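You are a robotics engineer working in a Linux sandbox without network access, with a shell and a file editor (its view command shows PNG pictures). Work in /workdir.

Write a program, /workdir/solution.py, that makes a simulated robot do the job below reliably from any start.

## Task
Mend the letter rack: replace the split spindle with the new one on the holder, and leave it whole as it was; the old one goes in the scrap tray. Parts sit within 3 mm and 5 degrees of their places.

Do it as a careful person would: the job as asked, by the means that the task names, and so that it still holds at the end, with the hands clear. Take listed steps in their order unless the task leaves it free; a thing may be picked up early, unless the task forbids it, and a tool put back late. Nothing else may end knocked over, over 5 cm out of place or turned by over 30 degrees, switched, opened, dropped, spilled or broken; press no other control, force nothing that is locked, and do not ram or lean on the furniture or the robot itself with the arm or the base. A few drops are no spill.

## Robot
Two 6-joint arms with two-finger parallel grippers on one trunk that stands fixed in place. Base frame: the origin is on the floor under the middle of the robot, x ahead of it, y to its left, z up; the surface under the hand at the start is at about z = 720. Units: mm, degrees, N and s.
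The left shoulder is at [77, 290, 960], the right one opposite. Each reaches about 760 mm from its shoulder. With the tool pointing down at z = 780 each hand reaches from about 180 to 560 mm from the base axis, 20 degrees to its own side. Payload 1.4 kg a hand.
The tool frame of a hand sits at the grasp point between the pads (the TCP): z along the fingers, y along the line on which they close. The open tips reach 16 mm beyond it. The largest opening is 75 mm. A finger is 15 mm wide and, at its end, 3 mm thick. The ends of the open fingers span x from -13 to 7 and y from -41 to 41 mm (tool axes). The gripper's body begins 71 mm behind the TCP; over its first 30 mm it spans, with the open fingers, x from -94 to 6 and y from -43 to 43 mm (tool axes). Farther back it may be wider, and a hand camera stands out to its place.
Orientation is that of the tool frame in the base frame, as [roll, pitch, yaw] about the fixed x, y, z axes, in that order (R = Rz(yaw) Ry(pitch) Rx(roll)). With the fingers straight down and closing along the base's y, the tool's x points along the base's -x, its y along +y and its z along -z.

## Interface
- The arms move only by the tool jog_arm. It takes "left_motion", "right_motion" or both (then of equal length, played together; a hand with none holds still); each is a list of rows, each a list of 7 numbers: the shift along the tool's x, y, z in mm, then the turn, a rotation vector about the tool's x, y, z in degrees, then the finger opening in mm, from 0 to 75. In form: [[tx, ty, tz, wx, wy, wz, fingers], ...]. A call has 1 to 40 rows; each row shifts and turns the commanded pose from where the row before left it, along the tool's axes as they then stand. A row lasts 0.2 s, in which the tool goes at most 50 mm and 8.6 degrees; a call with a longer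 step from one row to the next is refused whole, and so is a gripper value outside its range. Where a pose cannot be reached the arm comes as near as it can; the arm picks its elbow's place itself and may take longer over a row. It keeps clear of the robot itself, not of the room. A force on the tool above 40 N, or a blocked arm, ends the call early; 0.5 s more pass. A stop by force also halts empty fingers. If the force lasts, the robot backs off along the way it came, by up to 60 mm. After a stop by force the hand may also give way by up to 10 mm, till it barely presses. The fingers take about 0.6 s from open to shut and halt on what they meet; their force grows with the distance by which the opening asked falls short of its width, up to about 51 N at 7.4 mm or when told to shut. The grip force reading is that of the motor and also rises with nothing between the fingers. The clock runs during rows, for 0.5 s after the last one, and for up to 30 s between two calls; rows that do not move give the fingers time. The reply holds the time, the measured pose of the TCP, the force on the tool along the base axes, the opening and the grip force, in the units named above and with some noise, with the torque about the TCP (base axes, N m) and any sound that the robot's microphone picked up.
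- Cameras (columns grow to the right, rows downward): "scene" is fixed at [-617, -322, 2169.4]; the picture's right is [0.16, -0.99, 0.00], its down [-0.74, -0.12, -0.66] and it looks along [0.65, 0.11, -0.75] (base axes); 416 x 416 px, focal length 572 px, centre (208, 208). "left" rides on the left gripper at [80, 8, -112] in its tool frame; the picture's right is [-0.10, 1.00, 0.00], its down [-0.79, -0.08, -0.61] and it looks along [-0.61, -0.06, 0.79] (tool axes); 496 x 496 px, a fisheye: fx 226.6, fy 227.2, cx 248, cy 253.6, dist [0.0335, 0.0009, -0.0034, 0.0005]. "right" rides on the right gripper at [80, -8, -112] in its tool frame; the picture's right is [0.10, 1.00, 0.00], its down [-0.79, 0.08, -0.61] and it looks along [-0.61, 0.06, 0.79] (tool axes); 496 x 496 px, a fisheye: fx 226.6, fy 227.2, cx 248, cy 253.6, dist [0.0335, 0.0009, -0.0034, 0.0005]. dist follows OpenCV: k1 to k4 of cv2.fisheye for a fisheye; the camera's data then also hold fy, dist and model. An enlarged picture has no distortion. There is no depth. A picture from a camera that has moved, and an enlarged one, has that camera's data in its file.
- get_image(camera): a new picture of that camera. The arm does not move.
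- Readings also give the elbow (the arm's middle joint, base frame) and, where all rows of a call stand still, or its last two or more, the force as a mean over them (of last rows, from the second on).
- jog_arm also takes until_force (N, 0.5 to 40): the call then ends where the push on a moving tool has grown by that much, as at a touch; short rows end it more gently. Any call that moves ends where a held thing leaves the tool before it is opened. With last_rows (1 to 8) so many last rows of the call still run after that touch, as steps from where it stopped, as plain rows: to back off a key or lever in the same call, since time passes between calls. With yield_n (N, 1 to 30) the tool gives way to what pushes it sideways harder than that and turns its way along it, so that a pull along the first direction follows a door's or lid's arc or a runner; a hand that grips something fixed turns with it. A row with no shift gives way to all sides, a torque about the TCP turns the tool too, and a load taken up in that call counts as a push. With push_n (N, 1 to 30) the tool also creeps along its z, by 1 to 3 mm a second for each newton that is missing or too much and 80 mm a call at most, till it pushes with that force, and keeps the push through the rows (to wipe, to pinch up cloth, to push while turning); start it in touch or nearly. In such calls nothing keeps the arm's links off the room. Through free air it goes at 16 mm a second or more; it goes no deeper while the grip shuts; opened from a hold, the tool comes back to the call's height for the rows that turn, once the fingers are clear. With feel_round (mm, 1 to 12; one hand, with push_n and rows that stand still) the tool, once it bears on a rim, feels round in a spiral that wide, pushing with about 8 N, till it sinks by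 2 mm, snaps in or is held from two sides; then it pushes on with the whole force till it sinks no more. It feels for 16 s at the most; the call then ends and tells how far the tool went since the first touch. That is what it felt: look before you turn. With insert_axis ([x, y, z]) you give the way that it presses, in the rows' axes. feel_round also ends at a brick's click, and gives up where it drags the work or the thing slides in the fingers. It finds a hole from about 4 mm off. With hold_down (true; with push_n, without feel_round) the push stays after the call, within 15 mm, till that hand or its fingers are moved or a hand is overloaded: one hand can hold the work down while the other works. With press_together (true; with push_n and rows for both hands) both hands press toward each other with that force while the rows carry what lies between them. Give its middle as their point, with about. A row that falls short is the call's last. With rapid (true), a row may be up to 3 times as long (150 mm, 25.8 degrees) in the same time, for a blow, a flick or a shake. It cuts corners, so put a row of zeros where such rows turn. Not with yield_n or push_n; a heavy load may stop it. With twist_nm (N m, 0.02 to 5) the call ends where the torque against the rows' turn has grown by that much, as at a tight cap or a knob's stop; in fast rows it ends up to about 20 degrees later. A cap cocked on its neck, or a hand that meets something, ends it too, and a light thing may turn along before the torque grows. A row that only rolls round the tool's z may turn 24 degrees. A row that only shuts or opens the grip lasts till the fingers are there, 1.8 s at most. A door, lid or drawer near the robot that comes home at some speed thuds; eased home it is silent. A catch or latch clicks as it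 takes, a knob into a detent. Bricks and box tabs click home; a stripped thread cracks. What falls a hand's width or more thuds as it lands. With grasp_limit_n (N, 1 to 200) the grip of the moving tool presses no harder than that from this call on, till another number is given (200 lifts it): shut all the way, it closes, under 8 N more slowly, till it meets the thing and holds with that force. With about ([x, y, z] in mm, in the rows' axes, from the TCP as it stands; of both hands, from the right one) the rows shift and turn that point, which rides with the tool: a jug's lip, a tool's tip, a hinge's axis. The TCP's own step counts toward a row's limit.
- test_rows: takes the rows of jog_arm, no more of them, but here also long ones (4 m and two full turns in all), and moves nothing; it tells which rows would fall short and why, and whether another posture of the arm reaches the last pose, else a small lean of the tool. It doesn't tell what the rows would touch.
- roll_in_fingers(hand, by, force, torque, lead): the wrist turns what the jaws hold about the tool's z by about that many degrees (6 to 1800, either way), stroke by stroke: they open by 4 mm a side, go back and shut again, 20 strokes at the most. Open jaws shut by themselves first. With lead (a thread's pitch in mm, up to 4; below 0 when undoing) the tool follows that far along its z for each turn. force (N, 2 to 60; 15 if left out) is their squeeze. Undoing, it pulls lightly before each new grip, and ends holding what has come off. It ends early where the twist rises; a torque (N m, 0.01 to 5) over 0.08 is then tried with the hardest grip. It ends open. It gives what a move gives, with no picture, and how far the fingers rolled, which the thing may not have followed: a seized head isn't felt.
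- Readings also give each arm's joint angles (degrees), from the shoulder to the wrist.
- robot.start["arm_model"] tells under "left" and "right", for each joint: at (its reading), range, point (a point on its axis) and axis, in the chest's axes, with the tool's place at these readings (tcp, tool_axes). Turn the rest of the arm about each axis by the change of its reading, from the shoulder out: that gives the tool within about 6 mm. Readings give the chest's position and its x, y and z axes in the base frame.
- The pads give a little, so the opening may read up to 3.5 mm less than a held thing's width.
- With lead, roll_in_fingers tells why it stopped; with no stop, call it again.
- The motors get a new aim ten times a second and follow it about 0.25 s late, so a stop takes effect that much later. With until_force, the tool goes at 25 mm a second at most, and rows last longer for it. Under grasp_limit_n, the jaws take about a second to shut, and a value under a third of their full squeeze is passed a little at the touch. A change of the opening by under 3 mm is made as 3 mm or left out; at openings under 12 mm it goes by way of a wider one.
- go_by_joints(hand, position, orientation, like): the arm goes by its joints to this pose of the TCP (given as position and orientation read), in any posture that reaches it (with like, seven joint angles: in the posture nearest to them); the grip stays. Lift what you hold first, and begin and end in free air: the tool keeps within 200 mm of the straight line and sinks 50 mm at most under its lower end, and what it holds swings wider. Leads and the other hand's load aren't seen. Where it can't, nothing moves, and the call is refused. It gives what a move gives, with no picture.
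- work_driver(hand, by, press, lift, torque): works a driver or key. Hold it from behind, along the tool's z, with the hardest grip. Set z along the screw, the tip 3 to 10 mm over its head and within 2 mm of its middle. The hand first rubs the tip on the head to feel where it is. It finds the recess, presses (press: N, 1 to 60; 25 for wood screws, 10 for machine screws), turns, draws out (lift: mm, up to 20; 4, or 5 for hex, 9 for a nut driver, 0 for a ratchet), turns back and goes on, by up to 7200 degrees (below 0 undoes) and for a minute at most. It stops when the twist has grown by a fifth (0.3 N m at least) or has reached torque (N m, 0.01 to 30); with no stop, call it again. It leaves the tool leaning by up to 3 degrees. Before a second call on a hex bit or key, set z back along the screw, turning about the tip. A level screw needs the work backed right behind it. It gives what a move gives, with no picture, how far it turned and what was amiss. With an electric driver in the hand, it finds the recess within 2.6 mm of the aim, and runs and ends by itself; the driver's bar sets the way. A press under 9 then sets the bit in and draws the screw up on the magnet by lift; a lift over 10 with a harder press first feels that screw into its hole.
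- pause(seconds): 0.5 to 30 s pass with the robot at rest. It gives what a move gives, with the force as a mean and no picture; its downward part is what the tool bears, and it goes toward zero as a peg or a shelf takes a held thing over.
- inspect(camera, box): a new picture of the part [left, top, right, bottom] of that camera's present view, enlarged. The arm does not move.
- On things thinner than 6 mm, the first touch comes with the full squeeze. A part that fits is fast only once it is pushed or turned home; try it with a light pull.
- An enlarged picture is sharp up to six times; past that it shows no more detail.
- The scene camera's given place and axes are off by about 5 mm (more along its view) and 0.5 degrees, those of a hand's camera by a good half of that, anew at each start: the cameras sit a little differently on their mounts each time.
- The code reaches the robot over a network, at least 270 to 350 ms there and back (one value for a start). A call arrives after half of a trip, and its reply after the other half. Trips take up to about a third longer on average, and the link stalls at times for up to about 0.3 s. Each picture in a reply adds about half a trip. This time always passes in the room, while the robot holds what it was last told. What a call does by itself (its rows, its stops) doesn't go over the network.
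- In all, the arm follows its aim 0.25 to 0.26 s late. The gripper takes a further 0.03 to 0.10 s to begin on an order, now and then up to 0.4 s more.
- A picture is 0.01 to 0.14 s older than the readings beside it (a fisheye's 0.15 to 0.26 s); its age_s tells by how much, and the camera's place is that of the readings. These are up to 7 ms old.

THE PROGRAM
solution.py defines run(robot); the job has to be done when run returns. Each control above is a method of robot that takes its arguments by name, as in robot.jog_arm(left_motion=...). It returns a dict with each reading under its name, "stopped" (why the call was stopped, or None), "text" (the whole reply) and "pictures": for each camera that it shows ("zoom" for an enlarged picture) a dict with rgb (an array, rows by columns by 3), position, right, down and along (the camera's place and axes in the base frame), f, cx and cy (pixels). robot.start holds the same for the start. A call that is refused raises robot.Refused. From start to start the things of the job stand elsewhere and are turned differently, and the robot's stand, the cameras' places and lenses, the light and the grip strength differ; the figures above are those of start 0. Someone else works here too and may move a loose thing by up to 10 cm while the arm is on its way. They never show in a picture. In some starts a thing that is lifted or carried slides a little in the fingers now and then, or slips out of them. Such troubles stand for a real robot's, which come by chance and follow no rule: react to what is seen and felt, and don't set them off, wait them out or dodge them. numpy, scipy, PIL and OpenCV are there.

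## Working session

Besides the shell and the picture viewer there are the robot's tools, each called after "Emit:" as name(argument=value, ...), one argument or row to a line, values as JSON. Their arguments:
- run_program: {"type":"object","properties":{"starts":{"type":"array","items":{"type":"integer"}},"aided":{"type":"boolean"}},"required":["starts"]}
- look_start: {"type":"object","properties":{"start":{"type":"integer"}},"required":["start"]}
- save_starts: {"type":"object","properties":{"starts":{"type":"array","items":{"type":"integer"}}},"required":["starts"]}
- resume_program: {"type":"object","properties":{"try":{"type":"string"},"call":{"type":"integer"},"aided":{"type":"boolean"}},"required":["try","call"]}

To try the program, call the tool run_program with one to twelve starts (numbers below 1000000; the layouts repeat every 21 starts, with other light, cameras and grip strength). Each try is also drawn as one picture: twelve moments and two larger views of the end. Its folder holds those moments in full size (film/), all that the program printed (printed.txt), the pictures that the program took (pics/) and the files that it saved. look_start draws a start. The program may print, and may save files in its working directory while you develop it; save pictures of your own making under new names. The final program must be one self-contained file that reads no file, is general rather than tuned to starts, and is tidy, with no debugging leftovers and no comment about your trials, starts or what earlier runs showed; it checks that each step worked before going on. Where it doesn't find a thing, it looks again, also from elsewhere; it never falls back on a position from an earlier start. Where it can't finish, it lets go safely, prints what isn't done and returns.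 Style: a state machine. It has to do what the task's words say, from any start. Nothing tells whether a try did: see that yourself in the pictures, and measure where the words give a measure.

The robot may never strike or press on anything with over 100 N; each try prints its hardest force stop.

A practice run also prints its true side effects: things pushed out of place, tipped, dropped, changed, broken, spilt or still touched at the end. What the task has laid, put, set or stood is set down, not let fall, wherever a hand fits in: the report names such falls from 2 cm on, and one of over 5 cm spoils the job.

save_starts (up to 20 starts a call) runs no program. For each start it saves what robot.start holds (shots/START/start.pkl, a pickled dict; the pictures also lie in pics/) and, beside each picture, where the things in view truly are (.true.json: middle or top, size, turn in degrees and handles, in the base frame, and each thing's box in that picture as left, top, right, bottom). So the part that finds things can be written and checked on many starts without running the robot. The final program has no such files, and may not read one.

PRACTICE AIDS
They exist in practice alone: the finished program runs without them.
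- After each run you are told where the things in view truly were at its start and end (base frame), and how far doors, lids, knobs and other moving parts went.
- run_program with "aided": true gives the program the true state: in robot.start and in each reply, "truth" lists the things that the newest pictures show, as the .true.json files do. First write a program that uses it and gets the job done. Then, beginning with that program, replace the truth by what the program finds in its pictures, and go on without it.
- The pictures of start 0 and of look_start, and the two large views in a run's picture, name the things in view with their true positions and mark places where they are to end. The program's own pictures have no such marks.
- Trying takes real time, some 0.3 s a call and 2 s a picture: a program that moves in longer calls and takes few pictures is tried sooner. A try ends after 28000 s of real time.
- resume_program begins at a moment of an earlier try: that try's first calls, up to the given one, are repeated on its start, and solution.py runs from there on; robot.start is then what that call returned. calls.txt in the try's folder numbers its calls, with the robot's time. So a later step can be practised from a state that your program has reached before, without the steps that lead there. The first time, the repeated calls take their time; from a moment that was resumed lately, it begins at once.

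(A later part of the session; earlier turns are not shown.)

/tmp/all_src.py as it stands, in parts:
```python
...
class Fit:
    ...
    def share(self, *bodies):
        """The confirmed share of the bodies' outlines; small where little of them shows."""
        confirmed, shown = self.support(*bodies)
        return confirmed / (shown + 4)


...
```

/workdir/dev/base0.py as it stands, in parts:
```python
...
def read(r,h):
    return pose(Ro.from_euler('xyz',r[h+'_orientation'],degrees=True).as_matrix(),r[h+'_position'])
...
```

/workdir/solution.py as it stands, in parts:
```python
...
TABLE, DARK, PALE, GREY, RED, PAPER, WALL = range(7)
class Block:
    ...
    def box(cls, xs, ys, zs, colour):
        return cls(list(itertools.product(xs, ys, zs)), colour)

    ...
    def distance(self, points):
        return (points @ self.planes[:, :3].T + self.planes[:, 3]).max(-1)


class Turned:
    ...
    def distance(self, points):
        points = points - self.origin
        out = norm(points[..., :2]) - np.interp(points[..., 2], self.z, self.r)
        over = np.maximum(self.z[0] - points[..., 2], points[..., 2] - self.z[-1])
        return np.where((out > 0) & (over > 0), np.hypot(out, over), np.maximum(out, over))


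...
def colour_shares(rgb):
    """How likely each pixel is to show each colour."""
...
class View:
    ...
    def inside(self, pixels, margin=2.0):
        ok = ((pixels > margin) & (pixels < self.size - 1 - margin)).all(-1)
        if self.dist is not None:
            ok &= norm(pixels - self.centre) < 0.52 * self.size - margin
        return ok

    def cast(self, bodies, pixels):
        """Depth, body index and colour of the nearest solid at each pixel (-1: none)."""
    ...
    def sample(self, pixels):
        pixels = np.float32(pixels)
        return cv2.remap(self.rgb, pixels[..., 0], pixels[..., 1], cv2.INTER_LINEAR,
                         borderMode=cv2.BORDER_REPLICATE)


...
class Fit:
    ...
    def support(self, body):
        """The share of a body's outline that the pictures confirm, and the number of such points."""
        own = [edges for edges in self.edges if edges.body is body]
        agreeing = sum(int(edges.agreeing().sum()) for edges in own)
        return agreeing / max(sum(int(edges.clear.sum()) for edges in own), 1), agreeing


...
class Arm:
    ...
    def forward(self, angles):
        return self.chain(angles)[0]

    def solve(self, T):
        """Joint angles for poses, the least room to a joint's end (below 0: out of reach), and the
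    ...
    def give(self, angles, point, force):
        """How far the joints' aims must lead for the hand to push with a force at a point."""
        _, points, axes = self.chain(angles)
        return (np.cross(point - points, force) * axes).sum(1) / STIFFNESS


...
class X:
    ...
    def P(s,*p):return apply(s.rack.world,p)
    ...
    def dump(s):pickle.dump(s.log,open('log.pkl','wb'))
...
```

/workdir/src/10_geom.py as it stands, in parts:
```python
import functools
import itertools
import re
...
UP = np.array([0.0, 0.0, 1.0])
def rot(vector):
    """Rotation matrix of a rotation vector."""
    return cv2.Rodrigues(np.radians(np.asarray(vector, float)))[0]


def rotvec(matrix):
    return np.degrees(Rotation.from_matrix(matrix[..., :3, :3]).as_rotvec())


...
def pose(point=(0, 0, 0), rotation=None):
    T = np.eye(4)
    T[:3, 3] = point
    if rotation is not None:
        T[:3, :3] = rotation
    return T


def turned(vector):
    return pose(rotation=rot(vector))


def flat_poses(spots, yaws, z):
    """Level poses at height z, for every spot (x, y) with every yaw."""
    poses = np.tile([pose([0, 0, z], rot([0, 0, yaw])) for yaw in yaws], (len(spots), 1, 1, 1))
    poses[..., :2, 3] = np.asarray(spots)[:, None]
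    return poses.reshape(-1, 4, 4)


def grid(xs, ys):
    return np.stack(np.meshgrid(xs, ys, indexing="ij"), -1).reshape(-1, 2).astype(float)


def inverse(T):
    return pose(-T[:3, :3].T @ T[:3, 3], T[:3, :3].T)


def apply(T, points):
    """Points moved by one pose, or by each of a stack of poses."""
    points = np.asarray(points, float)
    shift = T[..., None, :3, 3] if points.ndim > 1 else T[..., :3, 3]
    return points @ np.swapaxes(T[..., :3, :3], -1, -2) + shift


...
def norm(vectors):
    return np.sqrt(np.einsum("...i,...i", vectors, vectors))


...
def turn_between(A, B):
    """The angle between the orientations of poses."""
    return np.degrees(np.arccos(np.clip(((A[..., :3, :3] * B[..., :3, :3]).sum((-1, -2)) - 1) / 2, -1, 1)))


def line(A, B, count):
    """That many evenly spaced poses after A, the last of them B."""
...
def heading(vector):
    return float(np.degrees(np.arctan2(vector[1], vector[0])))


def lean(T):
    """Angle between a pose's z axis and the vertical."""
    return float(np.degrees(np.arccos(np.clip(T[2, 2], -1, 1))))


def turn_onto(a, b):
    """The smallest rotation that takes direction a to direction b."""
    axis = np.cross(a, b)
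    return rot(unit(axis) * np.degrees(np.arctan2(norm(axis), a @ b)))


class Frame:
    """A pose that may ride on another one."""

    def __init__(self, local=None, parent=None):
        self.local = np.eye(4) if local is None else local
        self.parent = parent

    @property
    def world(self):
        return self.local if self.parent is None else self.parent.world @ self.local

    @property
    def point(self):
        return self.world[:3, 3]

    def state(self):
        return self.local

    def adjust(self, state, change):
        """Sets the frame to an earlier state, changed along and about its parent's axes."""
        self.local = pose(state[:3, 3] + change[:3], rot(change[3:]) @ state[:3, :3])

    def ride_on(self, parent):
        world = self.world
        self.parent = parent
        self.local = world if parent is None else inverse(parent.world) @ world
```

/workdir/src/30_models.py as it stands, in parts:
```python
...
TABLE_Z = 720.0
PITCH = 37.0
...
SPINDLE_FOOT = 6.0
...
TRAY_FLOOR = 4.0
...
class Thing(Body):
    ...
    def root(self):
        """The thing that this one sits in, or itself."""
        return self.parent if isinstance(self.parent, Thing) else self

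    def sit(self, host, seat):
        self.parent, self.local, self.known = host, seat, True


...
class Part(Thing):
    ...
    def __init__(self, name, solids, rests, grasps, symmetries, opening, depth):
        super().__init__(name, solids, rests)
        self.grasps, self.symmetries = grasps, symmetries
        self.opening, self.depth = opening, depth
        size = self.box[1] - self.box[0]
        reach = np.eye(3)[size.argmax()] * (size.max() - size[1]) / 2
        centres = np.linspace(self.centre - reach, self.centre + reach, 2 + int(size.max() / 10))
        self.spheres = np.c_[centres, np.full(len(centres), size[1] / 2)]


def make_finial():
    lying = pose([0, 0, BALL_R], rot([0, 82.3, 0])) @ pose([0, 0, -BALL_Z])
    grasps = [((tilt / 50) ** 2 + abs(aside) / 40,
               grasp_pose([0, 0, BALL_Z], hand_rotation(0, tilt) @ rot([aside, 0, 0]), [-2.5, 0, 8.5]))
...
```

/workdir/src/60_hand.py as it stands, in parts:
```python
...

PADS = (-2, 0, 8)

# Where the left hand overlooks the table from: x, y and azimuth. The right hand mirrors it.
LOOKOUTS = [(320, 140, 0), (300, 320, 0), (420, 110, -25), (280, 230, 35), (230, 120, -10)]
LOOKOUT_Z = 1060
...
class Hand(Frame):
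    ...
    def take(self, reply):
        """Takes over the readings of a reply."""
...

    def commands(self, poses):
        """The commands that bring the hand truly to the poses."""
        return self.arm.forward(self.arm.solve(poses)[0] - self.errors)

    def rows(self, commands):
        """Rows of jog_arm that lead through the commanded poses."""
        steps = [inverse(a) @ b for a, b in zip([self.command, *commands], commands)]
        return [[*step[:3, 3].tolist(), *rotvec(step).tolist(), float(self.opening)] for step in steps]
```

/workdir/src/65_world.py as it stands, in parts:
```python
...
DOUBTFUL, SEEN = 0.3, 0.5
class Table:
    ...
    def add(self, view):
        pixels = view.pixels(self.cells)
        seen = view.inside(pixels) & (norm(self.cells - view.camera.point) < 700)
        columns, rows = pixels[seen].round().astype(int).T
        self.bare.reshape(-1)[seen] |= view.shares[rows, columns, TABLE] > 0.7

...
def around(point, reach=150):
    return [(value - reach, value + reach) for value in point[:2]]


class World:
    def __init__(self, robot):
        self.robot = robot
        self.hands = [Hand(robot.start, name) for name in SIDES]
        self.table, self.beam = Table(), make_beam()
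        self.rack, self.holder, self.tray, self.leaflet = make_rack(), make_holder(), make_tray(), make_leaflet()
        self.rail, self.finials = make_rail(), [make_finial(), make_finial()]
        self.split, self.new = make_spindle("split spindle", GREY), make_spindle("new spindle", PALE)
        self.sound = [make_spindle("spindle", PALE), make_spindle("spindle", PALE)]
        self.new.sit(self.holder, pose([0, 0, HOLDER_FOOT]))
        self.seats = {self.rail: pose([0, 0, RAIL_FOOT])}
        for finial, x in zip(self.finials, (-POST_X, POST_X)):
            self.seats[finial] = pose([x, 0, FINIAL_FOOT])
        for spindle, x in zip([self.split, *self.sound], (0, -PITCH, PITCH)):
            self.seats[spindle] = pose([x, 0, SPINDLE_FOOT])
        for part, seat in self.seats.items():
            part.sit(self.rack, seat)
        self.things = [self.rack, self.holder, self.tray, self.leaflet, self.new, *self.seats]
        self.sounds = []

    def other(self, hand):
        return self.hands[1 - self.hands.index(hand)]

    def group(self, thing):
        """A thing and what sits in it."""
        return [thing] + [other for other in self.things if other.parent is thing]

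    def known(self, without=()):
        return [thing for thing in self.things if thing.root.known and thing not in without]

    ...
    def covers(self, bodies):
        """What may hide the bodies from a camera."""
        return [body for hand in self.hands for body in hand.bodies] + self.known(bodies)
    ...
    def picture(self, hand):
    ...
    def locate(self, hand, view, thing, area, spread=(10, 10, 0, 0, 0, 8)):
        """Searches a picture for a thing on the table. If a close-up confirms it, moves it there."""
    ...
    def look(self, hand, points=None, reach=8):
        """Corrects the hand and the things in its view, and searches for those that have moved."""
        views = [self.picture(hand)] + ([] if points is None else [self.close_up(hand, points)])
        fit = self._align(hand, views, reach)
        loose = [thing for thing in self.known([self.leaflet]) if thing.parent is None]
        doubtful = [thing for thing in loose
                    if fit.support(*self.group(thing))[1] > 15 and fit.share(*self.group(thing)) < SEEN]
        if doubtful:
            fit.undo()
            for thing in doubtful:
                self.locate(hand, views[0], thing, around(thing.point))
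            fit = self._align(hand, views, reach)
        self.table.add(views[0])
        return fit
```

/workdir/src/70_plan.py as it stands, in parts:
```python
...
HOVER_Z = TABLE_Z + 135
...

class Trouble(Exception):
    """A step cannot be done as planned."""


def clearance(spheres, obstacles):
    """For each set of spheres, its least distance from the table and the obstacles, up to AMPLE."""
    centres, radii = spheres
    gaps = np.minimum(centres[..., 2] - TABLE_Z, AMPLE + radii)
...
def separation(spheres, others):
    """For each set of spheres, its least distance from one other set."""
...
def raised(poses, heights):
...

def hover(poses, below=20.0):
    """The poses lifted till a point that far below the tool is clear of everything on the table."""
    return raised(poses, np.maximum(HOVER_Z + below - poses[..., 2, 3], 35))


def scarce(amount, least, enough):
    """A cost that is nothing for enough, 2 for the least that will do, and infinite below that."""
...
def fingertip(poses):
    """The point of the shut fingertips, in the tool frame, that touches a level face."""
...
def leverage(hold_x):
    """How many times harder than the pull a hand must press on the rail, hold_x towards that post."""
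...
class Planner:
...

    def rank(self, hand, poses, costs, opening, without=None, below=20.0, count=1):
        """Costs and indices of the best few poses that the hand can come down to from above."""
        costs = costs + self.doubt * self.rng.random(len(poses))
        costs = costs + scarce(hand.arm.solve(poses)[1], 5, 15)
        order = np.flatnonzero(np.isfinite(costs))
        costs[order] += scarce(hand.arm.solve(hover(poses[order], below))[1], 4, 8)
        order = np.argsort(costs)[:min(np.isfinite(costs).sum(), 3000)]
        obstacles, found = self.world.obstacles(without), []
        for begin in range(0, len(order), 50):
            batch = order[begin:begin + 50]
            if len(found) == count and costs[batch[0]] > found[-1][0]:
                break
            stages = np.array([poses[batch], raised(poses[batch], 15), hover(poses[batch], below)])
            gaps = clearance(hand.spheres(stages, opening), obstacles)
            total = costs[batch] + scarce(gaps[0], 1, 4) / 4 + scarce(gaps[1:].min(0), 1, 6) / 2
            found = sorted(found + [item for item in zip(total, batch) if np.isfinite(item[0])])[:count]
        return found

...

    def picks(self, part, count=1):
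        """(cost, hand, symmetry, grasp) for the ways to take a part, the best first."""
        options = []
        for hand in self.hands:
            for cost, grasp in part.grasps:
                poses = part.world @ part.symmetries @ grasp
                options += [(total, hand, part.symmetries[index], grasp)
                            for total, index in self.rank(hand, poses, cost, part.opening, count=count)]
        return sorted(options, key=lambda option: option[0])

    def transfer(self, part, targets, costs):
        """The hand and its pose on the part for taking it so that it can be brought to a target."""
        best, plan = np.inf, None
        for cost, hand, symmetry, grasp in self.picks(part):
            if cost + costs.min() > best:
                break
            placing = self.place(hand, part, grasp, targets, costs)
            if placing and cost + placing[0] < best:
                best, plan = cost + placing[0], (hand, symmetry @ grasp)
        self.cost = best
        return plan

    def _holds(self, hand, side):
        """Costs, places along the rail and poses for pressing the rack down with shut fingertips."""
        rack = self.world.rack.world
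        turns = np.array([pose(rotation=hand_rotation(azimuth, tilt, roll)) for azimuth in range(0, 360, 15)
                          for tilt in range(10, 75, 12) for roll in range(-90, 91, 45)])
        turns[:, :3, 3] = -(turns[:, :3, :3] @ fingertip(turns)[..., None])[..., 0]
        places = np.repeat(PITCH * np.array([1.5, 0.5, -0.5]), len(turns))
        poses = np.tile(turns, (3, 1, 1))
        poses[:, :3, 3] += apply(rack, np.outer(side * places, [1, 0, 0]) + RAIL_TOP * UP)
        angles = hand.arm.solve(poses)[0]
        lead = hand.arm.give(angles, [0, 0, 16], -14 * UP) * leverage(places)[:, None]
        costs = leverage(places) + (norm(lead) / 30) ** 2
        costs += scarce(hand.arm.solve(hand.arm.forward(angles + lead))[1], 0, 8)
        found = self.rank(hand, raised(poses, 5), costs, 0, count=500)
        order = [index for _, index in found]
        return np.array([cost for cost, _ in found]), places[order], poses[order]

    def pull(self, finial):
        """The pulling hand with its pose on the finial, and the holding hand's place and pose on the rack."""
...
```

```bash
cd /workdir; python3 - <<'E'
p='src/60_hand.py';s=open(p).read()
s=s.replace("(280, 230, 35)","(300, 300, 30)")
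s=s.replace('''    def commands(self, poses):''','''    def carrying(self, place):
        """The hand's pose that brings the held part to a place."""
        return place @ inverse(self.held.world) @ self.world

    def commands(self, poses):''')
open(p,'w').write(s)

p='src/70_plan.py';s=open(p).read()
s=s.replace('''class Trouble(Exception):
    """A step cannot be done as planned."""
''','''class Trouble(Exception):
    """A step cannot be done as planned."""


class Moved(Trouble):
    """A thing is no longer where the plan needs it."""
''')
s=s.replace('''def hover(poses, below=20.0):
    """The poses lifted till a point that far below the tool is clear of everything on the table."""
    return raised(poses, np.maximum(HOVER_Z + below - poses[..., 2, 3], 35))
''','''def hover(poses, load=(0, 0, 20), least=35.0):
    """The poses lifted till the fingertips and a load, points of the tool frame, pass over everything."""
    lowest = apply(poses, np.r_[np.reshape(load, (-1, 3)), [(0, 0, 20)]])[..., 2].min(-1)
    return raised(poses, np.maximum(HOVER_Z - lowest, least))
''')
a=s.index('    def rank(self');b=s.index('    def picks(self')
s=s[:a]+'''    def rank(self, hand, poses, costs, opening, without=None, load=(0, 0, 20), count=1):
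        """Costs and indices of the best few poses that the hand can come down to from above."""
        costs = costs + self.doubt * self.rng.random(len(poses))
        costs = costs + scarce(hand.arm.solve(poses)[1], 5, 15)
        order = np.flatnonzero(np.isfinite(costs))
        costs[order] += scarce(hand.arm.solve(hover(poses[order], load))[1], 4, 8)
        order = np.argsort(costs)[:min(np.isfinite(costs).sum(), 3000)]
        obstacles, other, found = self.world.obstacles(without), self.world.other(hand), []
        beside = other.spheres(other.world if hand.held else other.home, other.gap)
        for begin in range(0, len(order), 50):
            batch = order[begin:begin + 50]
            if len(found) == count and costs[batch[0]] > found[-1][0]:
                break
            stages = np.array([poses[batch], raised(poses[batch], 15), hover(poses[batch], load)])
            spheres = hand.spheres(stages, opening)
            gaps = clearance(spheres, obstacles)
            total = costs[batch] + scarce(gaps[0], 1, 4) / 4 + scarce(gaps[1:].min(0), 1, 6) / 2
            total += scarce(separation((spheres[0][::2], spheres[1]), beside).min(0), 8, 30)
            found = sorted(found + [item for item in zip(total, batch) if np.isfinite(item[0])])[:count]
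        return found

    def place(self, hand, part, grasp, places):
        """The cost and the index of the best of a part's places, given as poses and costs; or None."""
        poses, costs = places
        found = self.rank(hand, poses @ grasp, costs, part.opening, part, apply(inverse(grasp), part.cloud))
        return found[0] if found else None

    def parking(self, part):
        """Poses and costs for a part on the bare table, away from its edges and from other things."""
        rest, period = part.rests[0]
        spots = grid(range(200, 700, 25), range(-500, 501, 25))
        poses = flat_poses(spots, range(0, max(period, 1), 30), TABLE_Z) @ rest
        points = apply(poses, part.spheres[:, :3])
        apart = np.min([thing.distance(points).min(-1) - thing.margin for thing in self.world.known([part])], 0)
        costs = scarce(self.world.table.room(points).min(-1), 25, 70) + scarce(apart, 30, 80)
        costs += norm(poses[:, :2, 3] - part.point[:2]) / 300
        best = np.argsort(costs)[:min(np.isfinite(costs).sum(), 300)]
        return part.alike(poses[best], costs[best])

    def scrapping(self):
        """Poses and costs for the split spindle with one end on the tray's floor and the other just above."""
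        spots = self.world.tray.world @ flat_poses(grid((-22, 0, 22), (-8, 8)), range(0, 360, 15), TRAY_FLOOR)
        slopes = np.array([0, 15, 25, 35])
        rests = [pose([0, 0, max(7.5, 42 * np.sin(np.radians(slope)) + 2.4)], rot([0, 90 - slope, 0]))
                 @ pose([0, 0, -42]) for slope in slopes]
        return self.world.split.alike(np.concatenate([spots @ rest for rest in rests]),
                                      np.repeat((slopes / 25) ** 2, len(spots)))

    def seating(self, part):
        """Poses and costs for a part in its seat; it goes in the way round that it was, if it can."""
        seat = self.world.rack.world @ self.world.seats[part]
        return seat @ part.symmetries, 3.0 * (part.symmetries[:, part.axis, part.axis] < 0)

'''+s[b:]
a=s.index('    def transfer(self');b=s.index('    def _holds(self')
s=s[:a]+'''    def transfer(self, part, places):
        """The hand and its pose on the part for taking it so that it can be brought to a place; or None."""
        best, plan = np.inf, None
        for cost, hand, symmetry, grasp in self.picks(part):
            if cost + places[1].min(initial=np.inf) >= best:
                break
            placing = self.place(hand, part, symmetry @ grasp, places)
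            if placing and cost + placing[0] < best:
                best, plan = cost + placing[0], (hand, symmetry @ grasp)
        return plan

'''+s[b:]
s=s.replace("        self.cost = best\n","")
s=s.replace('''        costs = leverage(places) + (norm(lead) / 30) ** 2
''','''        costs = leverage(places) + (norm(lead) / 20) ** 2 + (angles[:, 5] / 120) ** 2
''')
s=s.rstrip()+'''

    def _sweep(self, hand, A, B):
        """Poses from A to B by evenly turning joints, without a dip."""
        poses = hand.arm.forward(np.linspace(*hand.arm.solve(np.array([A, B]))[0], 50))
        poses[:, 2, 3] = np.maximum(poses[:, 2, 3], np.linspace(A[2, 3], B[2, 3], 50))
        return poses

    def route(self, hand, goal):
        """Legs that lead a hand up, and over everything to a pose; or None."""
        other = self.world.other(hand)
        beside, obstacles = other.spheres(other.world, other.gap, True), self.world.obstacles(hand.held)
        top = hover(hand.world, hand.load, 0.0)
        rise = line(hand.world, top, 50)
        apart = separation(hand.spheres(rise, hand.gap, True), beside)
        if apart.min() < min(apart[0] - 3, 8):
            return None
        for wanted, vias, lift in itertools.product((12, 4), ([], [hand.home]), (0, 40, 90)):
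            stops = [top, raised(top, lift), *vias, raised(goal, lift), goal]
            legs = [self._sweep(hand, A, B) for A, B in zip(stops, stops[1:])]
            path = np.concatenate(legs)
            spheres = hand.spheres(path, hand.gap, True)
            gaps = np.minimum(clearance(spheres, obstacles), separation(spheres, beside))
            room = hand.arm.solve(path)[1]
            if gaps.min() >= min(wanted, gaps[0] - 2, gaps[-1] - 2) and room.min() >= min(2, room[0] - 1):
                return [rise] + legs
        return None


'''
open(p,'w').write(s)

p='src/60_hand.py';s=open(p).read()
s=s.replace('''    @property
    def lag(self):''','''    @property
    def load(self):
        """The outermost points of the held part, in the tool frame."""
        return apply(inverse(self.world) @ self.held.world, self.held.cloud) if self.held else np.zeros((0, 3))

    @property
    def lag(self):''')
open(p,'w').write(s)

p='src/30_models.py';s=open(p).read()
s=s.replace('''        reach = np.eye(3)[size.argmax()] * (size.max() - size[1]) / 2
''','''        self.axis = size.argmax()
        reach = np.eye(3)[self.axis] * (size.max() - size[1]) / 2
''')
s=s.replace('''np.full(len(centres), size[1] / 2)]
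''','''np.full(len(centres), size[1] / 2)]

    def alike(self, poses, costs):
        """Poses with their costs, joined by all that are the same for this part."""
        return (poses[:, None] @ self.symmetries).reshape(-1, 4, 4), np.repeat(costs, len(self.symmetries))
''')
open(p,'w').write(s)

p='src/65_world.py';s=open(p).read()
s=s.replace('''        self.sounds = []
''','''        self.greyness = {x: 0.0 for x in (0, -PITCH, PITCH)}
        self.sounds = []
''')
s=s.replace('''        self.table.add(views[0])
        return fit
''','''        self.table.add(views[0])
        if self.split.parent is self.rack and fit.share(self.rack) > SEEN:
            self._tell_spindles(views[0])
        return fit

    def _tell_spindles(self, view):
        """Takes the spindle that has looked the most weathered so far for the split one."""
        spindles = [self.split, *self.sound]
        for spindle in spindles:
            pixels = view.pixels(apply(spindle.world, np.outer(np.arange(14, 82, 3), UP)))
            shown = view.inside(pixels) & (view.cast([spindle, *self.covers([spindle])], pixels)[1] == 0)
            shares = colour_shares(view.sample(pixels[None]))[0, shown]
            self.greyness[spindle.local[0, 3]] += (shares[:, GREY] - shares[:, PALE]).sum()
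        for spindle, x in zip(spindles, sorted(self.greyness, key=self.greyness.get, reverse=True)):
            self.seats[spindle] = pose([x, 0, SPINDLE_FOOT])
            spindle.sit(self.rack, self.seats[spindle])
        self.seats[self.new] = self.seats[self.split]
''')
s=s.replace('''        self.things = [self.rack, self.holder, self.tray, self.leaflet, self.new, *self.seats]
''','''        self.things = [self.rack, self.holder, self.tray, self.leaflet, self.new, *self.seats]
        self.seats[self.new] = self.seats[self.split]
''')
open(p,'w').write(s)
E
cat > src/80_motion.py <<'E'
# ----------------------------------------------------------------------------
# Moving the soft arms
# ----------------------------------------------------------------------------


def effort(A, B):
    """How many rows the steps from poses A to poses B take at full pace."""
    return np.maximum(norm(B[..., :3, 3] - A[..., :3, 3]) / 40, turn_between(A, B) / 7.5)


class Motion:
    def __init__(self, world, planner):
        self.world, self.planner = world, planner

    def play(self, hand, commands, still=0):
        """Leads a hand's command through some poses, and then rests for some rows."""
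        steps = [hand.command]
        for command in commands:
            steps += list(line(steps[-1], command, 1 + int(effort(steps[-1], command))))
        steps = steps[1:] + steps[-1:] * still
        for begin in range(0, len(steps), 40):
            part = steps[begin:begin + 40]
            reply = self.world.take(self.world.robot.jog_arm(**{hand.name + "_motion": hand.rows(part)}))
            hand.command = part[-1]
            if hand.held and hand.opening == 0 and hand.gap < LEAST_GAP:
                hand.command = hand.read if reply["stopped"] else hand.command
                part = hand.let_go()
                part.known = False
                raise Trouble(f"the {part.name} slipped out")
            if reply["stopped"] or "out of reach" in reply["text"]:
                hand.command = hand.read
                raise Trouble(reply["stopped"] or "a pose is out of reach")

    def fingers(self, hand, opening):
        if hand.opening != opening:
            hand.opening = opening
            self.play(hand, [], still=4)

    def glide(self, hand, path, pace=0.6):
        """Follows a path of closely spaced poses, setting off and arriving gently."""
        run = np.r_[0, np.cumsum(effort(path[:-1], path[1:]))]
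        if run[-1] > 0.05:
            parts = np.linspace(0, 1, 3 + int(run[-1] / pace))[1:]
            picked = np.searchsorted(run, parts ** 2 * (3 - 2 * parts) * run[-1]).clip(0, len(path) - 1)
            self.play(hand, hand.commands(path[picked]))

    def straight(self, hand, goal):
        self.glide(hand, line(hand.world, goal, 50), pace=0.3)

    def travel(self, hand, goal):
        """Goes up and over to a pose. If the other hand bars the way, that one goes home first."""
        other = self.world.other(hand)
        legs = self.planner.route(hand, goal)
        if legs is None:
            self._follow(other, self.planner.route(other, other.home))
            legs = self.planner.route(hand, goal)
        self._follow(hand, legs)

    def _follow(self, hand, legs):
        if legs is None:
            raise Trouble(f"there is no free way for the {hand.name} hand")
        for leg in legs:
            self.glide(hand, leg, pace=0.45 if hand.held else 0.6)
        hand.command = line(hand.command, hand.read, 3)[0]

    def go_home(self, hand):
        if effort(hand.world, hand.home) > 1:
            self.travel(hand, hand.home)

    def steer(self, hand, frame, goal, rise=None):
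        """One step of a frame of the hand towards a pose; with rise, to above or below it."""
        shift = 0.7 * (goal[:3, 3] - frame.point)
        if rise is not None:
            shift[2] = rise
        turn = rotvec(goal @ inverse(frame.world))
        turn *= 0.6 * (norm(turn) > 0.5)
        self.play(hand, [pose(frame.point + shift) @ turned(turn) @ pose(-frame.point) @ hand.command])

    def settle(self, hand, frame, goal, level=True):
        """Brings a frame of the hand to a pose; with level false, only to above or below it."""
        for _ in range(8):
            off = goal[:3, 3] - frame.point
            if norm(off * [1, 1, 0.6 * level]) < 0.7 and turn_between(goal, frame.world) < 0.9:
                break
            self.steer(hand, frame, goal, None if level else 0.0)

    def lower(self, hand, frame, goal):
        """Lowers a frame of the hand towards a pose till it meets something. Returns its height above it."""
        free_lag = hand.lag + 4
        while hand.lag < free_lag + 5 and frame.point[2] > goal[2, 3] - 8:
            before = frame.point[2]
            self.steer(hand, frame, goal, -2.5)
            if frame.point[2] < before - 1.5:
                free_lag = hand.lag
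        return frame.point[2] - goal[2, 3]

    def lift(self, hand, start, height):
        """Draws the held part straight up to some height above a pose."""
        while hand.held.point[2] < start[2, 3] + height:
            if hand.lag < -25:
                raise Trouble(f"the {hand.held.name} is stuck")
            self.steer(hand, hand.held, start, 3.5)

    def push(self, hand, touch, point, force):
        """Pushes with a force at a point of the tool; touch is the hand's reading when it touched."""
        angles = hand.arm.solve(touch)[0]
        lead = hand.arm.give(angles + hand.errors, point, force)
        command = touch @ inverse(hand.arm.forward(angles)) @ hand.arm.forward(angles + lead)
        self.play(hand, line(hand.command, command, 1 + int(5 * effort(hand.command, command))), still=1)

    def ease(self, hand):
        """Stops pushing."""
        self.push(hand, hand.read, PADS, 0 * UP)


E
cat > src/90_job.py <<'E'
# ----------------------------------------------------------------------------
# The job, as a state machine
# ----------------------------------------------------------------------------

State = enum.Enum("State", "SURVEY PULL_FINIAL LIFT_RAIL PARK SCRAP FIT_SPINDLE FIT_RAIL FIT_FINIAL CHECK CLEAR")

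MOST_STEPS = 70
MOST_FAILURES = 6
MOST_FORCE = 36.0
SEATED = 2.5


class Job:
    def __init__(self, robot):
        self.world = World(robot)
        self.planner = Planner(self.world)
        self.motion = Motion(self.world, self.planner)
        self.checked = False

    def run(self):
        failures = 0
        for _ in range(MOST_STEPS):
            state, part = self.due()
            if state is State.CLEAR or failures > MOST_FAILURES:
                break
            print(state.name, part.name if part else "")
            try:
                getattr(self, state.name.lower())(part)
                failures = 0 if state not in (State.SURVEY, State.PARK) else failures
            except (Trouble, self.world.robot.Refused) as trouble:
                print("  trouble:", trouble)
                failures += not isinstance(trouble, Moved)
                self.back_off()
            self.planner.doubt = 0.5 * failures
        self.clear()

    def due(self):
        """The state that the things' places call for, and the part that it deals with."""
        world = self.world
        on = [finial for finial in world.finials if finial.parent is world.rack]
        off = sorted(set(world.finials) - set(on), key=lambda finial: (not finial.hand, finial.point[1]))
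        if world.new.parent is not world.rack and on:
            state, part = State.PULL_FINIAL, on[0]
        elif world.new.parent is not world.rack and world.rail.parent is world.rack:
            state, part = State.LIFT_RAIL, world.rail
        elif world.split.parent is not world.tray:
            state, part = State.SCRAP, world.split
        elif world.new.parent is not world.rack:
            state, part = State.FIT_SPINDLE, world.new
        elif world.rail.parent is not world.rack:
            state, part = State.FIT_RAIL, world.rail
        elif off:
            state, part = State.FIT_FINIAL, off[0]
        else:
            state, part = State.CLEAR if self.checked else State.CHECK, None
        for hand in world.hands:
            if hand.held and (hand.held is not part or not world.complete):
                return State.PARK, hand.held
        return (state, part) if world.complete else (State.SURVEY, None)

    # The states

    def survey(self, _):
        for count, lookout in enumerate(LOOKOUTS):
            for hand in self.world.hands:
                self.motion.travel(hand, hand.lookout(*lookout))
                self.motion.fingers(hand, 0)
            self.world.survey()
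            if count and self.world.complete:
                return
        raise Trouble("not found: " + ", ".join(thing.name for thing in self.world.things if not thing.known))

    def pull_finial(self, finial):
        """One hand holds the rack down while the other pulls ever harder, till the finial comes off."""
        world, motion = self.world, self.motion
        plan = self.planner.pull(finial)
        if plan is None:
            raise Trouble("the hands cannot both reach the rack")
        hand, grasp, place, hold = plan
        helper = world.other(hand)
        motion.go_home(hand)
        self.approach(helper, world.rack, hold, 0, 12)
        if abs(motion.lower(helper, helper, world.rack.world @ hold)) > 4:
            raise Trouble("the fingertips missed the rail")
        holding = helper.read
        self.approach(hand, finial, grasp, finial.opening, 22)
        self.grip(hand, finial, grasp)
        seat, pulling, heard = finial.world, hand.read, len(world.sounds)
        for force in np.arange(4, MOST_FORCE, 1.5):
            press = min(leverage(place) * force + 3, MOST_FORCE)
            motion.push(helper, holding, fingertip(helper.world), -press * UP)
            motion.push(hand, pulling, PADS, force * UP)
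            if world.sounds[heard:] or finial.point[2] > seat[2, 3] + 8:
                break
        else:
            motion.ease(hand)
            motion.fingers(hand, finial.opening)
            hand.let_go().sit(world.rack, world.seats[finial])
            raise Trouble("the finial does not come off")
        motion.ease(hand)
        motion.lift(hand, seat, finial.depth + 8)
        motion.ease(helper)
        motion.straight(helper, raised(helper.world, 12))
        self.confirm(hand, [finial, world.rack], apply(finial.world, finial.cloud))

    def lift_rail(self, rail):
        self.fetch(rail, self.planner.seating(rail))

    def park(self, part):
        self.deliver(part, None, self.planner.parking(part))
        self.release(part, None)

    def scrap(self, split):
        world = self.world
        places = self.planner.scrapping()
        hand = self.fetch(split, places)
        self.deliver(split, world.tray, places)
        self.motion.ease(hand)
        self.motion.fingers(hand, split.opening)
        hand.let_go().known = False
        self.motion.straight(hand, hover(hand.world))
        if not world.locate(hand, world.picture(hand), split, around(world.tray.point), (10, 10, 3, 0, 0, 8)):
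            raise Trouble("the split spindle is not to be seen in the tray")
        split.known = True
        if (np.abs(apply(inverse(world.tray.world), split.middle)[:2]) < world.tray.box[1, :2]).all():
            split.ride_on(world.tray)

    def fit_spindle(self, spindle):
        self.insert(spindle)
        self.release(spindle, self.world.rack)

    def fit_rail(self, rail):
        self.insert(rail)
        self.release(rail, self.world.rack)

    def fit_finial(self, finial):
        """Sets a finial on its post, and presses ever harder till it clicks."""
        heard = len(self.world.sounds)
        hand = self.insert(finial)
        touch = hand.read
        for force in np.arange(6, MOST_FORCE, 2):
            self.motion.push(hand, touch, PADS, -force * UP)
            if any("snap" in sound or "click" in sound for sound in self.world.sounds[heard:]):
                break
        else:
            raise Trouble("the finial does not click on")
        self.release(finial, self.world.rack)

    def check(self, _):
        self.checked = True

    def clear(self):
        for hand in self.world.hands:
            self.motion.go_home(hand)

    # Their steps

    def back_off(self):
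        for hand in self.world.hands:
            self.motion.ease(hand)

    def confirm(self, hand, things, points=None):
        """Looks, and makes sure that the things are where they are taken to be."""
        fit = self.world.look(hand, points)
        for thing in things:
            if fit.share(*self.world.group(thing.root)) < DOUBTFUL:
                raise Trouble(f"the {thing.name} is not to be seen where it was")

    def approach(self, hand, thing, local, opening, height):
        """Brings an empty hand to some height above a pose on a thing, looking on the way."""
        planned = thing.world @ local
        self.motion.travel(hand, hover(planned))
        self.motion.fingers(hand, opening)
        self.confirm(hand, [thing])
        if effort(planned, thing.world @ local) > 0.7:
            raise Moved(f"the {thing.root.name} has moved")
        self.motion.straight(hand, raised(thing.world @ local, height))
        self.confirm(hand, [thing], apply(thing.world @ local, [PADS]))
        if effort(planned, thing.world @ local) > 0.7:
            raise Moved(f"the {thing.root.name} has moved")
        self.motion.settle(hand, hand, thing.world @ local, level=False)

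    def grip(self, hand, part, grasp):
        self.motion.straight(hand, raised(part.world @ grasp, 2))
        self.motion.settle(hand, hand, part.world @ grasp)
        self.motion.fingers(hand, 0)
        if not LEAST_GAP < hand.gap < part.opening - 6:
            self.motion.fingers(hand, part.opening)
            raise Trouble(f"the fingers missed the {part.name}")
        hand.hold(part)

    def fetch(self, part, places):
        """Takes a part, unless a hand holds it already, so that it can be brought to one of the places."""
        if part.hand:
            return part.hand
        plan = self.planner.transfer(part, places)
        if plan is None:
            raise Trouble(f"no hand can bring the {part.name} to its place")
        hand, grasp = plan
        self.motion.go_home(self.world.other(hand))
        self.approach(hand, part, grasp, part.opening, 22)
        host, start = part.parent, part.world
        self.grip(hand, part, grasp)
        self.motion.lift(hand, start, part.depth + 6 if host else 6)
        self.confirm(hand, [part, host] if host else [part], apply(part.world, part.cloud))
        return hand

    def deliver(self, part, host, places):
        """Brings the held part to the best of some places in a host or on the table, till it touches."""
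        hand, motion = part.hand, self.motion
        host = host or Frame()
        placing = self.planner.place(hand, part, inverse(part.world) @ hand.world, places)
        if placing is None:
            raise Trouble(f"the {part.name} cannot be brought to its place as it is held")
        planned = places[0][placing[1]]
        local = inverse(host.world) @ planned
        things = [part, host] if isinstance(host, Thing) else [part]
        motion.travel(hand, hover(hand.carrying(planned), hand.load))
        self.confirm(hand, things)
        if effort(planned, host.world @ local) > 0.7:
            raise Moved(f"the {host.name} has moved")
        motion.straight(hand, hand.carrying(raised(host.world @ local, part.depth + 12)))
        self.confirm(hand, things, apply(part.world, part.cloud))
        motion.settle(hand, part, host.world @ local, level=False)
        return motion.lower(hand, part, host.world @ local)

    def insert(self, part):
        hand = self.fetch(part, self.planner.seating(part))
        height = self.deliver(part, self.world.rack, self.planner.seating(part))
        if abs(height) > SEATED:
            raise Trouble(f"the {part.name} stops {height:.0f} mm from its seat")
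        return hand

    def release(self, part, host):
        """Lets go of a part that rests in its seat or on the table, and sees that it stays there."""
        hand = part.hand
        self.motion.ease(hand)
        hand.let_go()
        if host:
            part.sit(host, self.world.seats[part])
        else:
            rest = min((rest for rest, _ in part.rests), key=lambda rest: abs(lean(rest) - lean(part.world)))
            turn = turn_onto(part.world[:3, :3] @ rest[2, :3], UP)
            part.sit(None, pose([*part.point[:2], TABLE_Z + rest[2, 3]], turn @ part.world[:3, :3]))
        self.motion.fingers(hand, part.opening)
        self.motion.straight(hand, raised(hand.world, 35))
        self.confirm(hand, [part], apply(part.world, part.cloud))


def run(robot):
    Job(robot).run()
E
python3 - <<'E'
p='/workdir/src/10_geom.py';s=open(p).read()
s=s.replace("import functools\n","import enum\nimport functools\n");open(p,'w').write(s)
p='/workdir/src/60_hand.py';s=open(p).read()
s=s.replace('''PADS = (-2, 0, 8)
''','''PADS = (-2, 0, 8)
LEAST_GAP = 3.0
''')
s=s.replace('''    def carrying(self, place):''','''    def hold(self, part):
        self.held, part.hand = part, self
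        self.grip.local = pose(PADS)
        part.ride_on(self.grip)

    def let_go(self):
        part, self.held, self.held_hand = self.held, None, None
        part.hand = None
        part.ride_on(None)
        return part

    def carrying(self, place):''').replace("part, self.held, self.held_hand = self.held, None, None","part, self.held = self.held, None")
open(p,'w').write(s)
p='/workdir/src/30_models.py';s=open(p).read()
s=s.replace('''        self.opening, self.depth = opening, depth
''','''        self.opening, self.depth = opening, depth
        self.hand = None
''');open(p,'w').write(s)
p='/workdir/src/65_world.py';s=open(p).read()
s=s.replace('''    def other(self, hand):''','''    @property
    def complete(self):
        return all(thing.known for thing in self.things) and all(hand.calibrated for hand in self.hands)

    def other(self, hand):''');open(p,'w').write(s)
E
cat > dev/rec.py <<'E'


# ---- dev: recorder and diagnostics
import pickle, time, traceback
np.set_printoptions(precision=1, suppress=True, linewidth=200)
class Recorder:
    def __init__(s, robot):
        s._r = robot; s.start = robot.start; s.Refused = robot.Refused; s.log = []
    def __getattr__(s, name):
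        def call(**kw):
            r = getattr(s._r, name)(**kw)
            s.log.append((name, kw, r))
            extra = [l for l in r['text'].split('\n') if not l.startswith(('left_', 'right_', 'clock', 'chest', 'left joints', 'right joints'))]
            if extra and name == 'jog_arm': print('    #%d' % len(s.log), extra)
            return r
        return call
def _wrap(cls, name, after):
    old = getattr(cls, name)
    def new(self, *a, **k):
        ctx = after(self, *a, **k); next(ctx)
        r = old(self, *a, **k)
        try: ctx.send(r)
        except StopIteration: pass
        return r
    setattr(cls, name, new)
def _n(w): return '#%d' % len(w.robot.log)
def _desc(h, T):
    q, room, _ = h.arm.solve(T); z = T[:3, 2]
    return '%s t%.0f az%.0f q6 %.0f room%.0f' % (h.name[0], np.degrees(np.arccos(-z[2])), heading(z), q[5], room)
def _look(w, hand, points=None, reach=8):
    p = hand.point; g = hand.grip.local; P = {t: t.point for t in w.things}
    f = yield
    out = ' '.join('%s%.1f' % (t.name[:3], f.share(t)) + ('(%.0f)' % norm(t.point - P[t]) if t.parent is None and norm(t.point - P[t]) > 2.5 else '') for t in w.things if f.support(t)[1] > 10)
    if hand.held: out += ' grip %s %s' % (hand.grip.local[:3, 3] - PADS, rotvec(hand.grip.local))
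    print('    %s look %s%s d%s e%s' % (_n(w), hand.name[0], '' if points is None else 'z', hand.point - p, hand.errors), out)
_wrap(World, 'look', _look)
def _locate(w, hand, view, thing, *a):
    f = yield
    print('    %s locate %s %s' % (_n(w), hand.name[0], thing.name), f and ('%.2f' % f.share(*w.group(thing)), f.support(*w.group(thing))[0], thing.point, round(heading(thing.world[:3, 0])), round(lean(thing.world))))
_wrap(World, 'locate', _locate)
def _survey(w):
    yield
    print('    %s survey' % _n(w), [(t.name[:4], *t.point[:2].round().tolist(), round(heading(t.world[:3, 0]))) for t in w.things[:4] if t.known], [h.errors for h in w.hands])
_wrap(World, 'survey', _survey)
def _travel(m, hand, goal):
    yield
    print('    %s travel' % _n(m.world), _desc(hand, goal), goal[:3, 3].round(), 'off', hand.point - goal[:3, 3])
_wrap(Motion, 'travel', _travel)
def _settle(m, hand, frame, goal, level=True):
    n = len(m.world.robot.log)
    yield
    print('    %s settle %d' % (_n(m.world), len(m.world.robot.log) - n), frame.point - goal[:3, 3], rotvec(frame.world @ inverse(goal)))
_wrap(Motion, 'settle', _settle)
_trace = []
def _steer(m, hand, frame, goal, rise=None):
    yield
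    _trace.append('%.0f:%.1f/%.1f/%.0f' % (frame.point[2] - goal[2, 3], norm((frame.point - goal[:3, 3])[:2]), turn_between(goal, frame.world), hand.lag))
_wrap(Motion, 'steer', _steer)
def _guided(tag):
    def f(m, hand, *a):
        del _trace[:]
        r = yield
        print('    %s %s' % (_n(m.world), tag), r and '%.1f' % r, 'gap', hand.gap, ' '.join(_trace))
    return f
_wrap(Motion, 'lower', _guided('lower')); _wrap(Motion, 'lift', _guided('lift'))
def _push(m, hand, touch, point, force):
    yield
    if force[2]: print('    %s push %s %.0f moved' % (_n(m.world), hand.name[0], force[2]), hand.read[:3, 3] - touch[:3, 3], 'F', np.array(m.world.robot.log[-1][2][hand.name + '_wrist_force']), hand.gap)
_wrap(Motion, 'push', _push)
def _run(robot): Job(robot).run()
def run(robot):
    rec = Recorder(robot); t0 = time.process_time()
    try: _run(rec)
    except Exception: traceback.print_exc(file=__import__('sys').stdout)
    finally:
        print('calls', len(rec.log), 'cpu %.0f' % (time.process_time() - t0), 'clock', rec.log and rec.log[-1][2].get('clock'))
        if not getattr(robot, 'offline', False): pickle.dump((robot.start, rec.log), open('log.pkl', 'wb'))
E
cat > dev/mk.sh <<'E'
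#!/bin/bash
# mk.sh            -> final file;  mk.sh rec [extra] -> with recorder
cd /workdir; cat src/*.py > solution.py
for f in "$@"; do cat dev/$f.py >> solution.py; done
python3 -m py_compile solution.py && wc -l solution.py
E
cat > dev/only_survey.py <<'E'
def _run(robot):
    j = Job(robot); j.survey(None)
E
bash dev/mk.sh rec only_survey
```

```text
1790 solution.py
```

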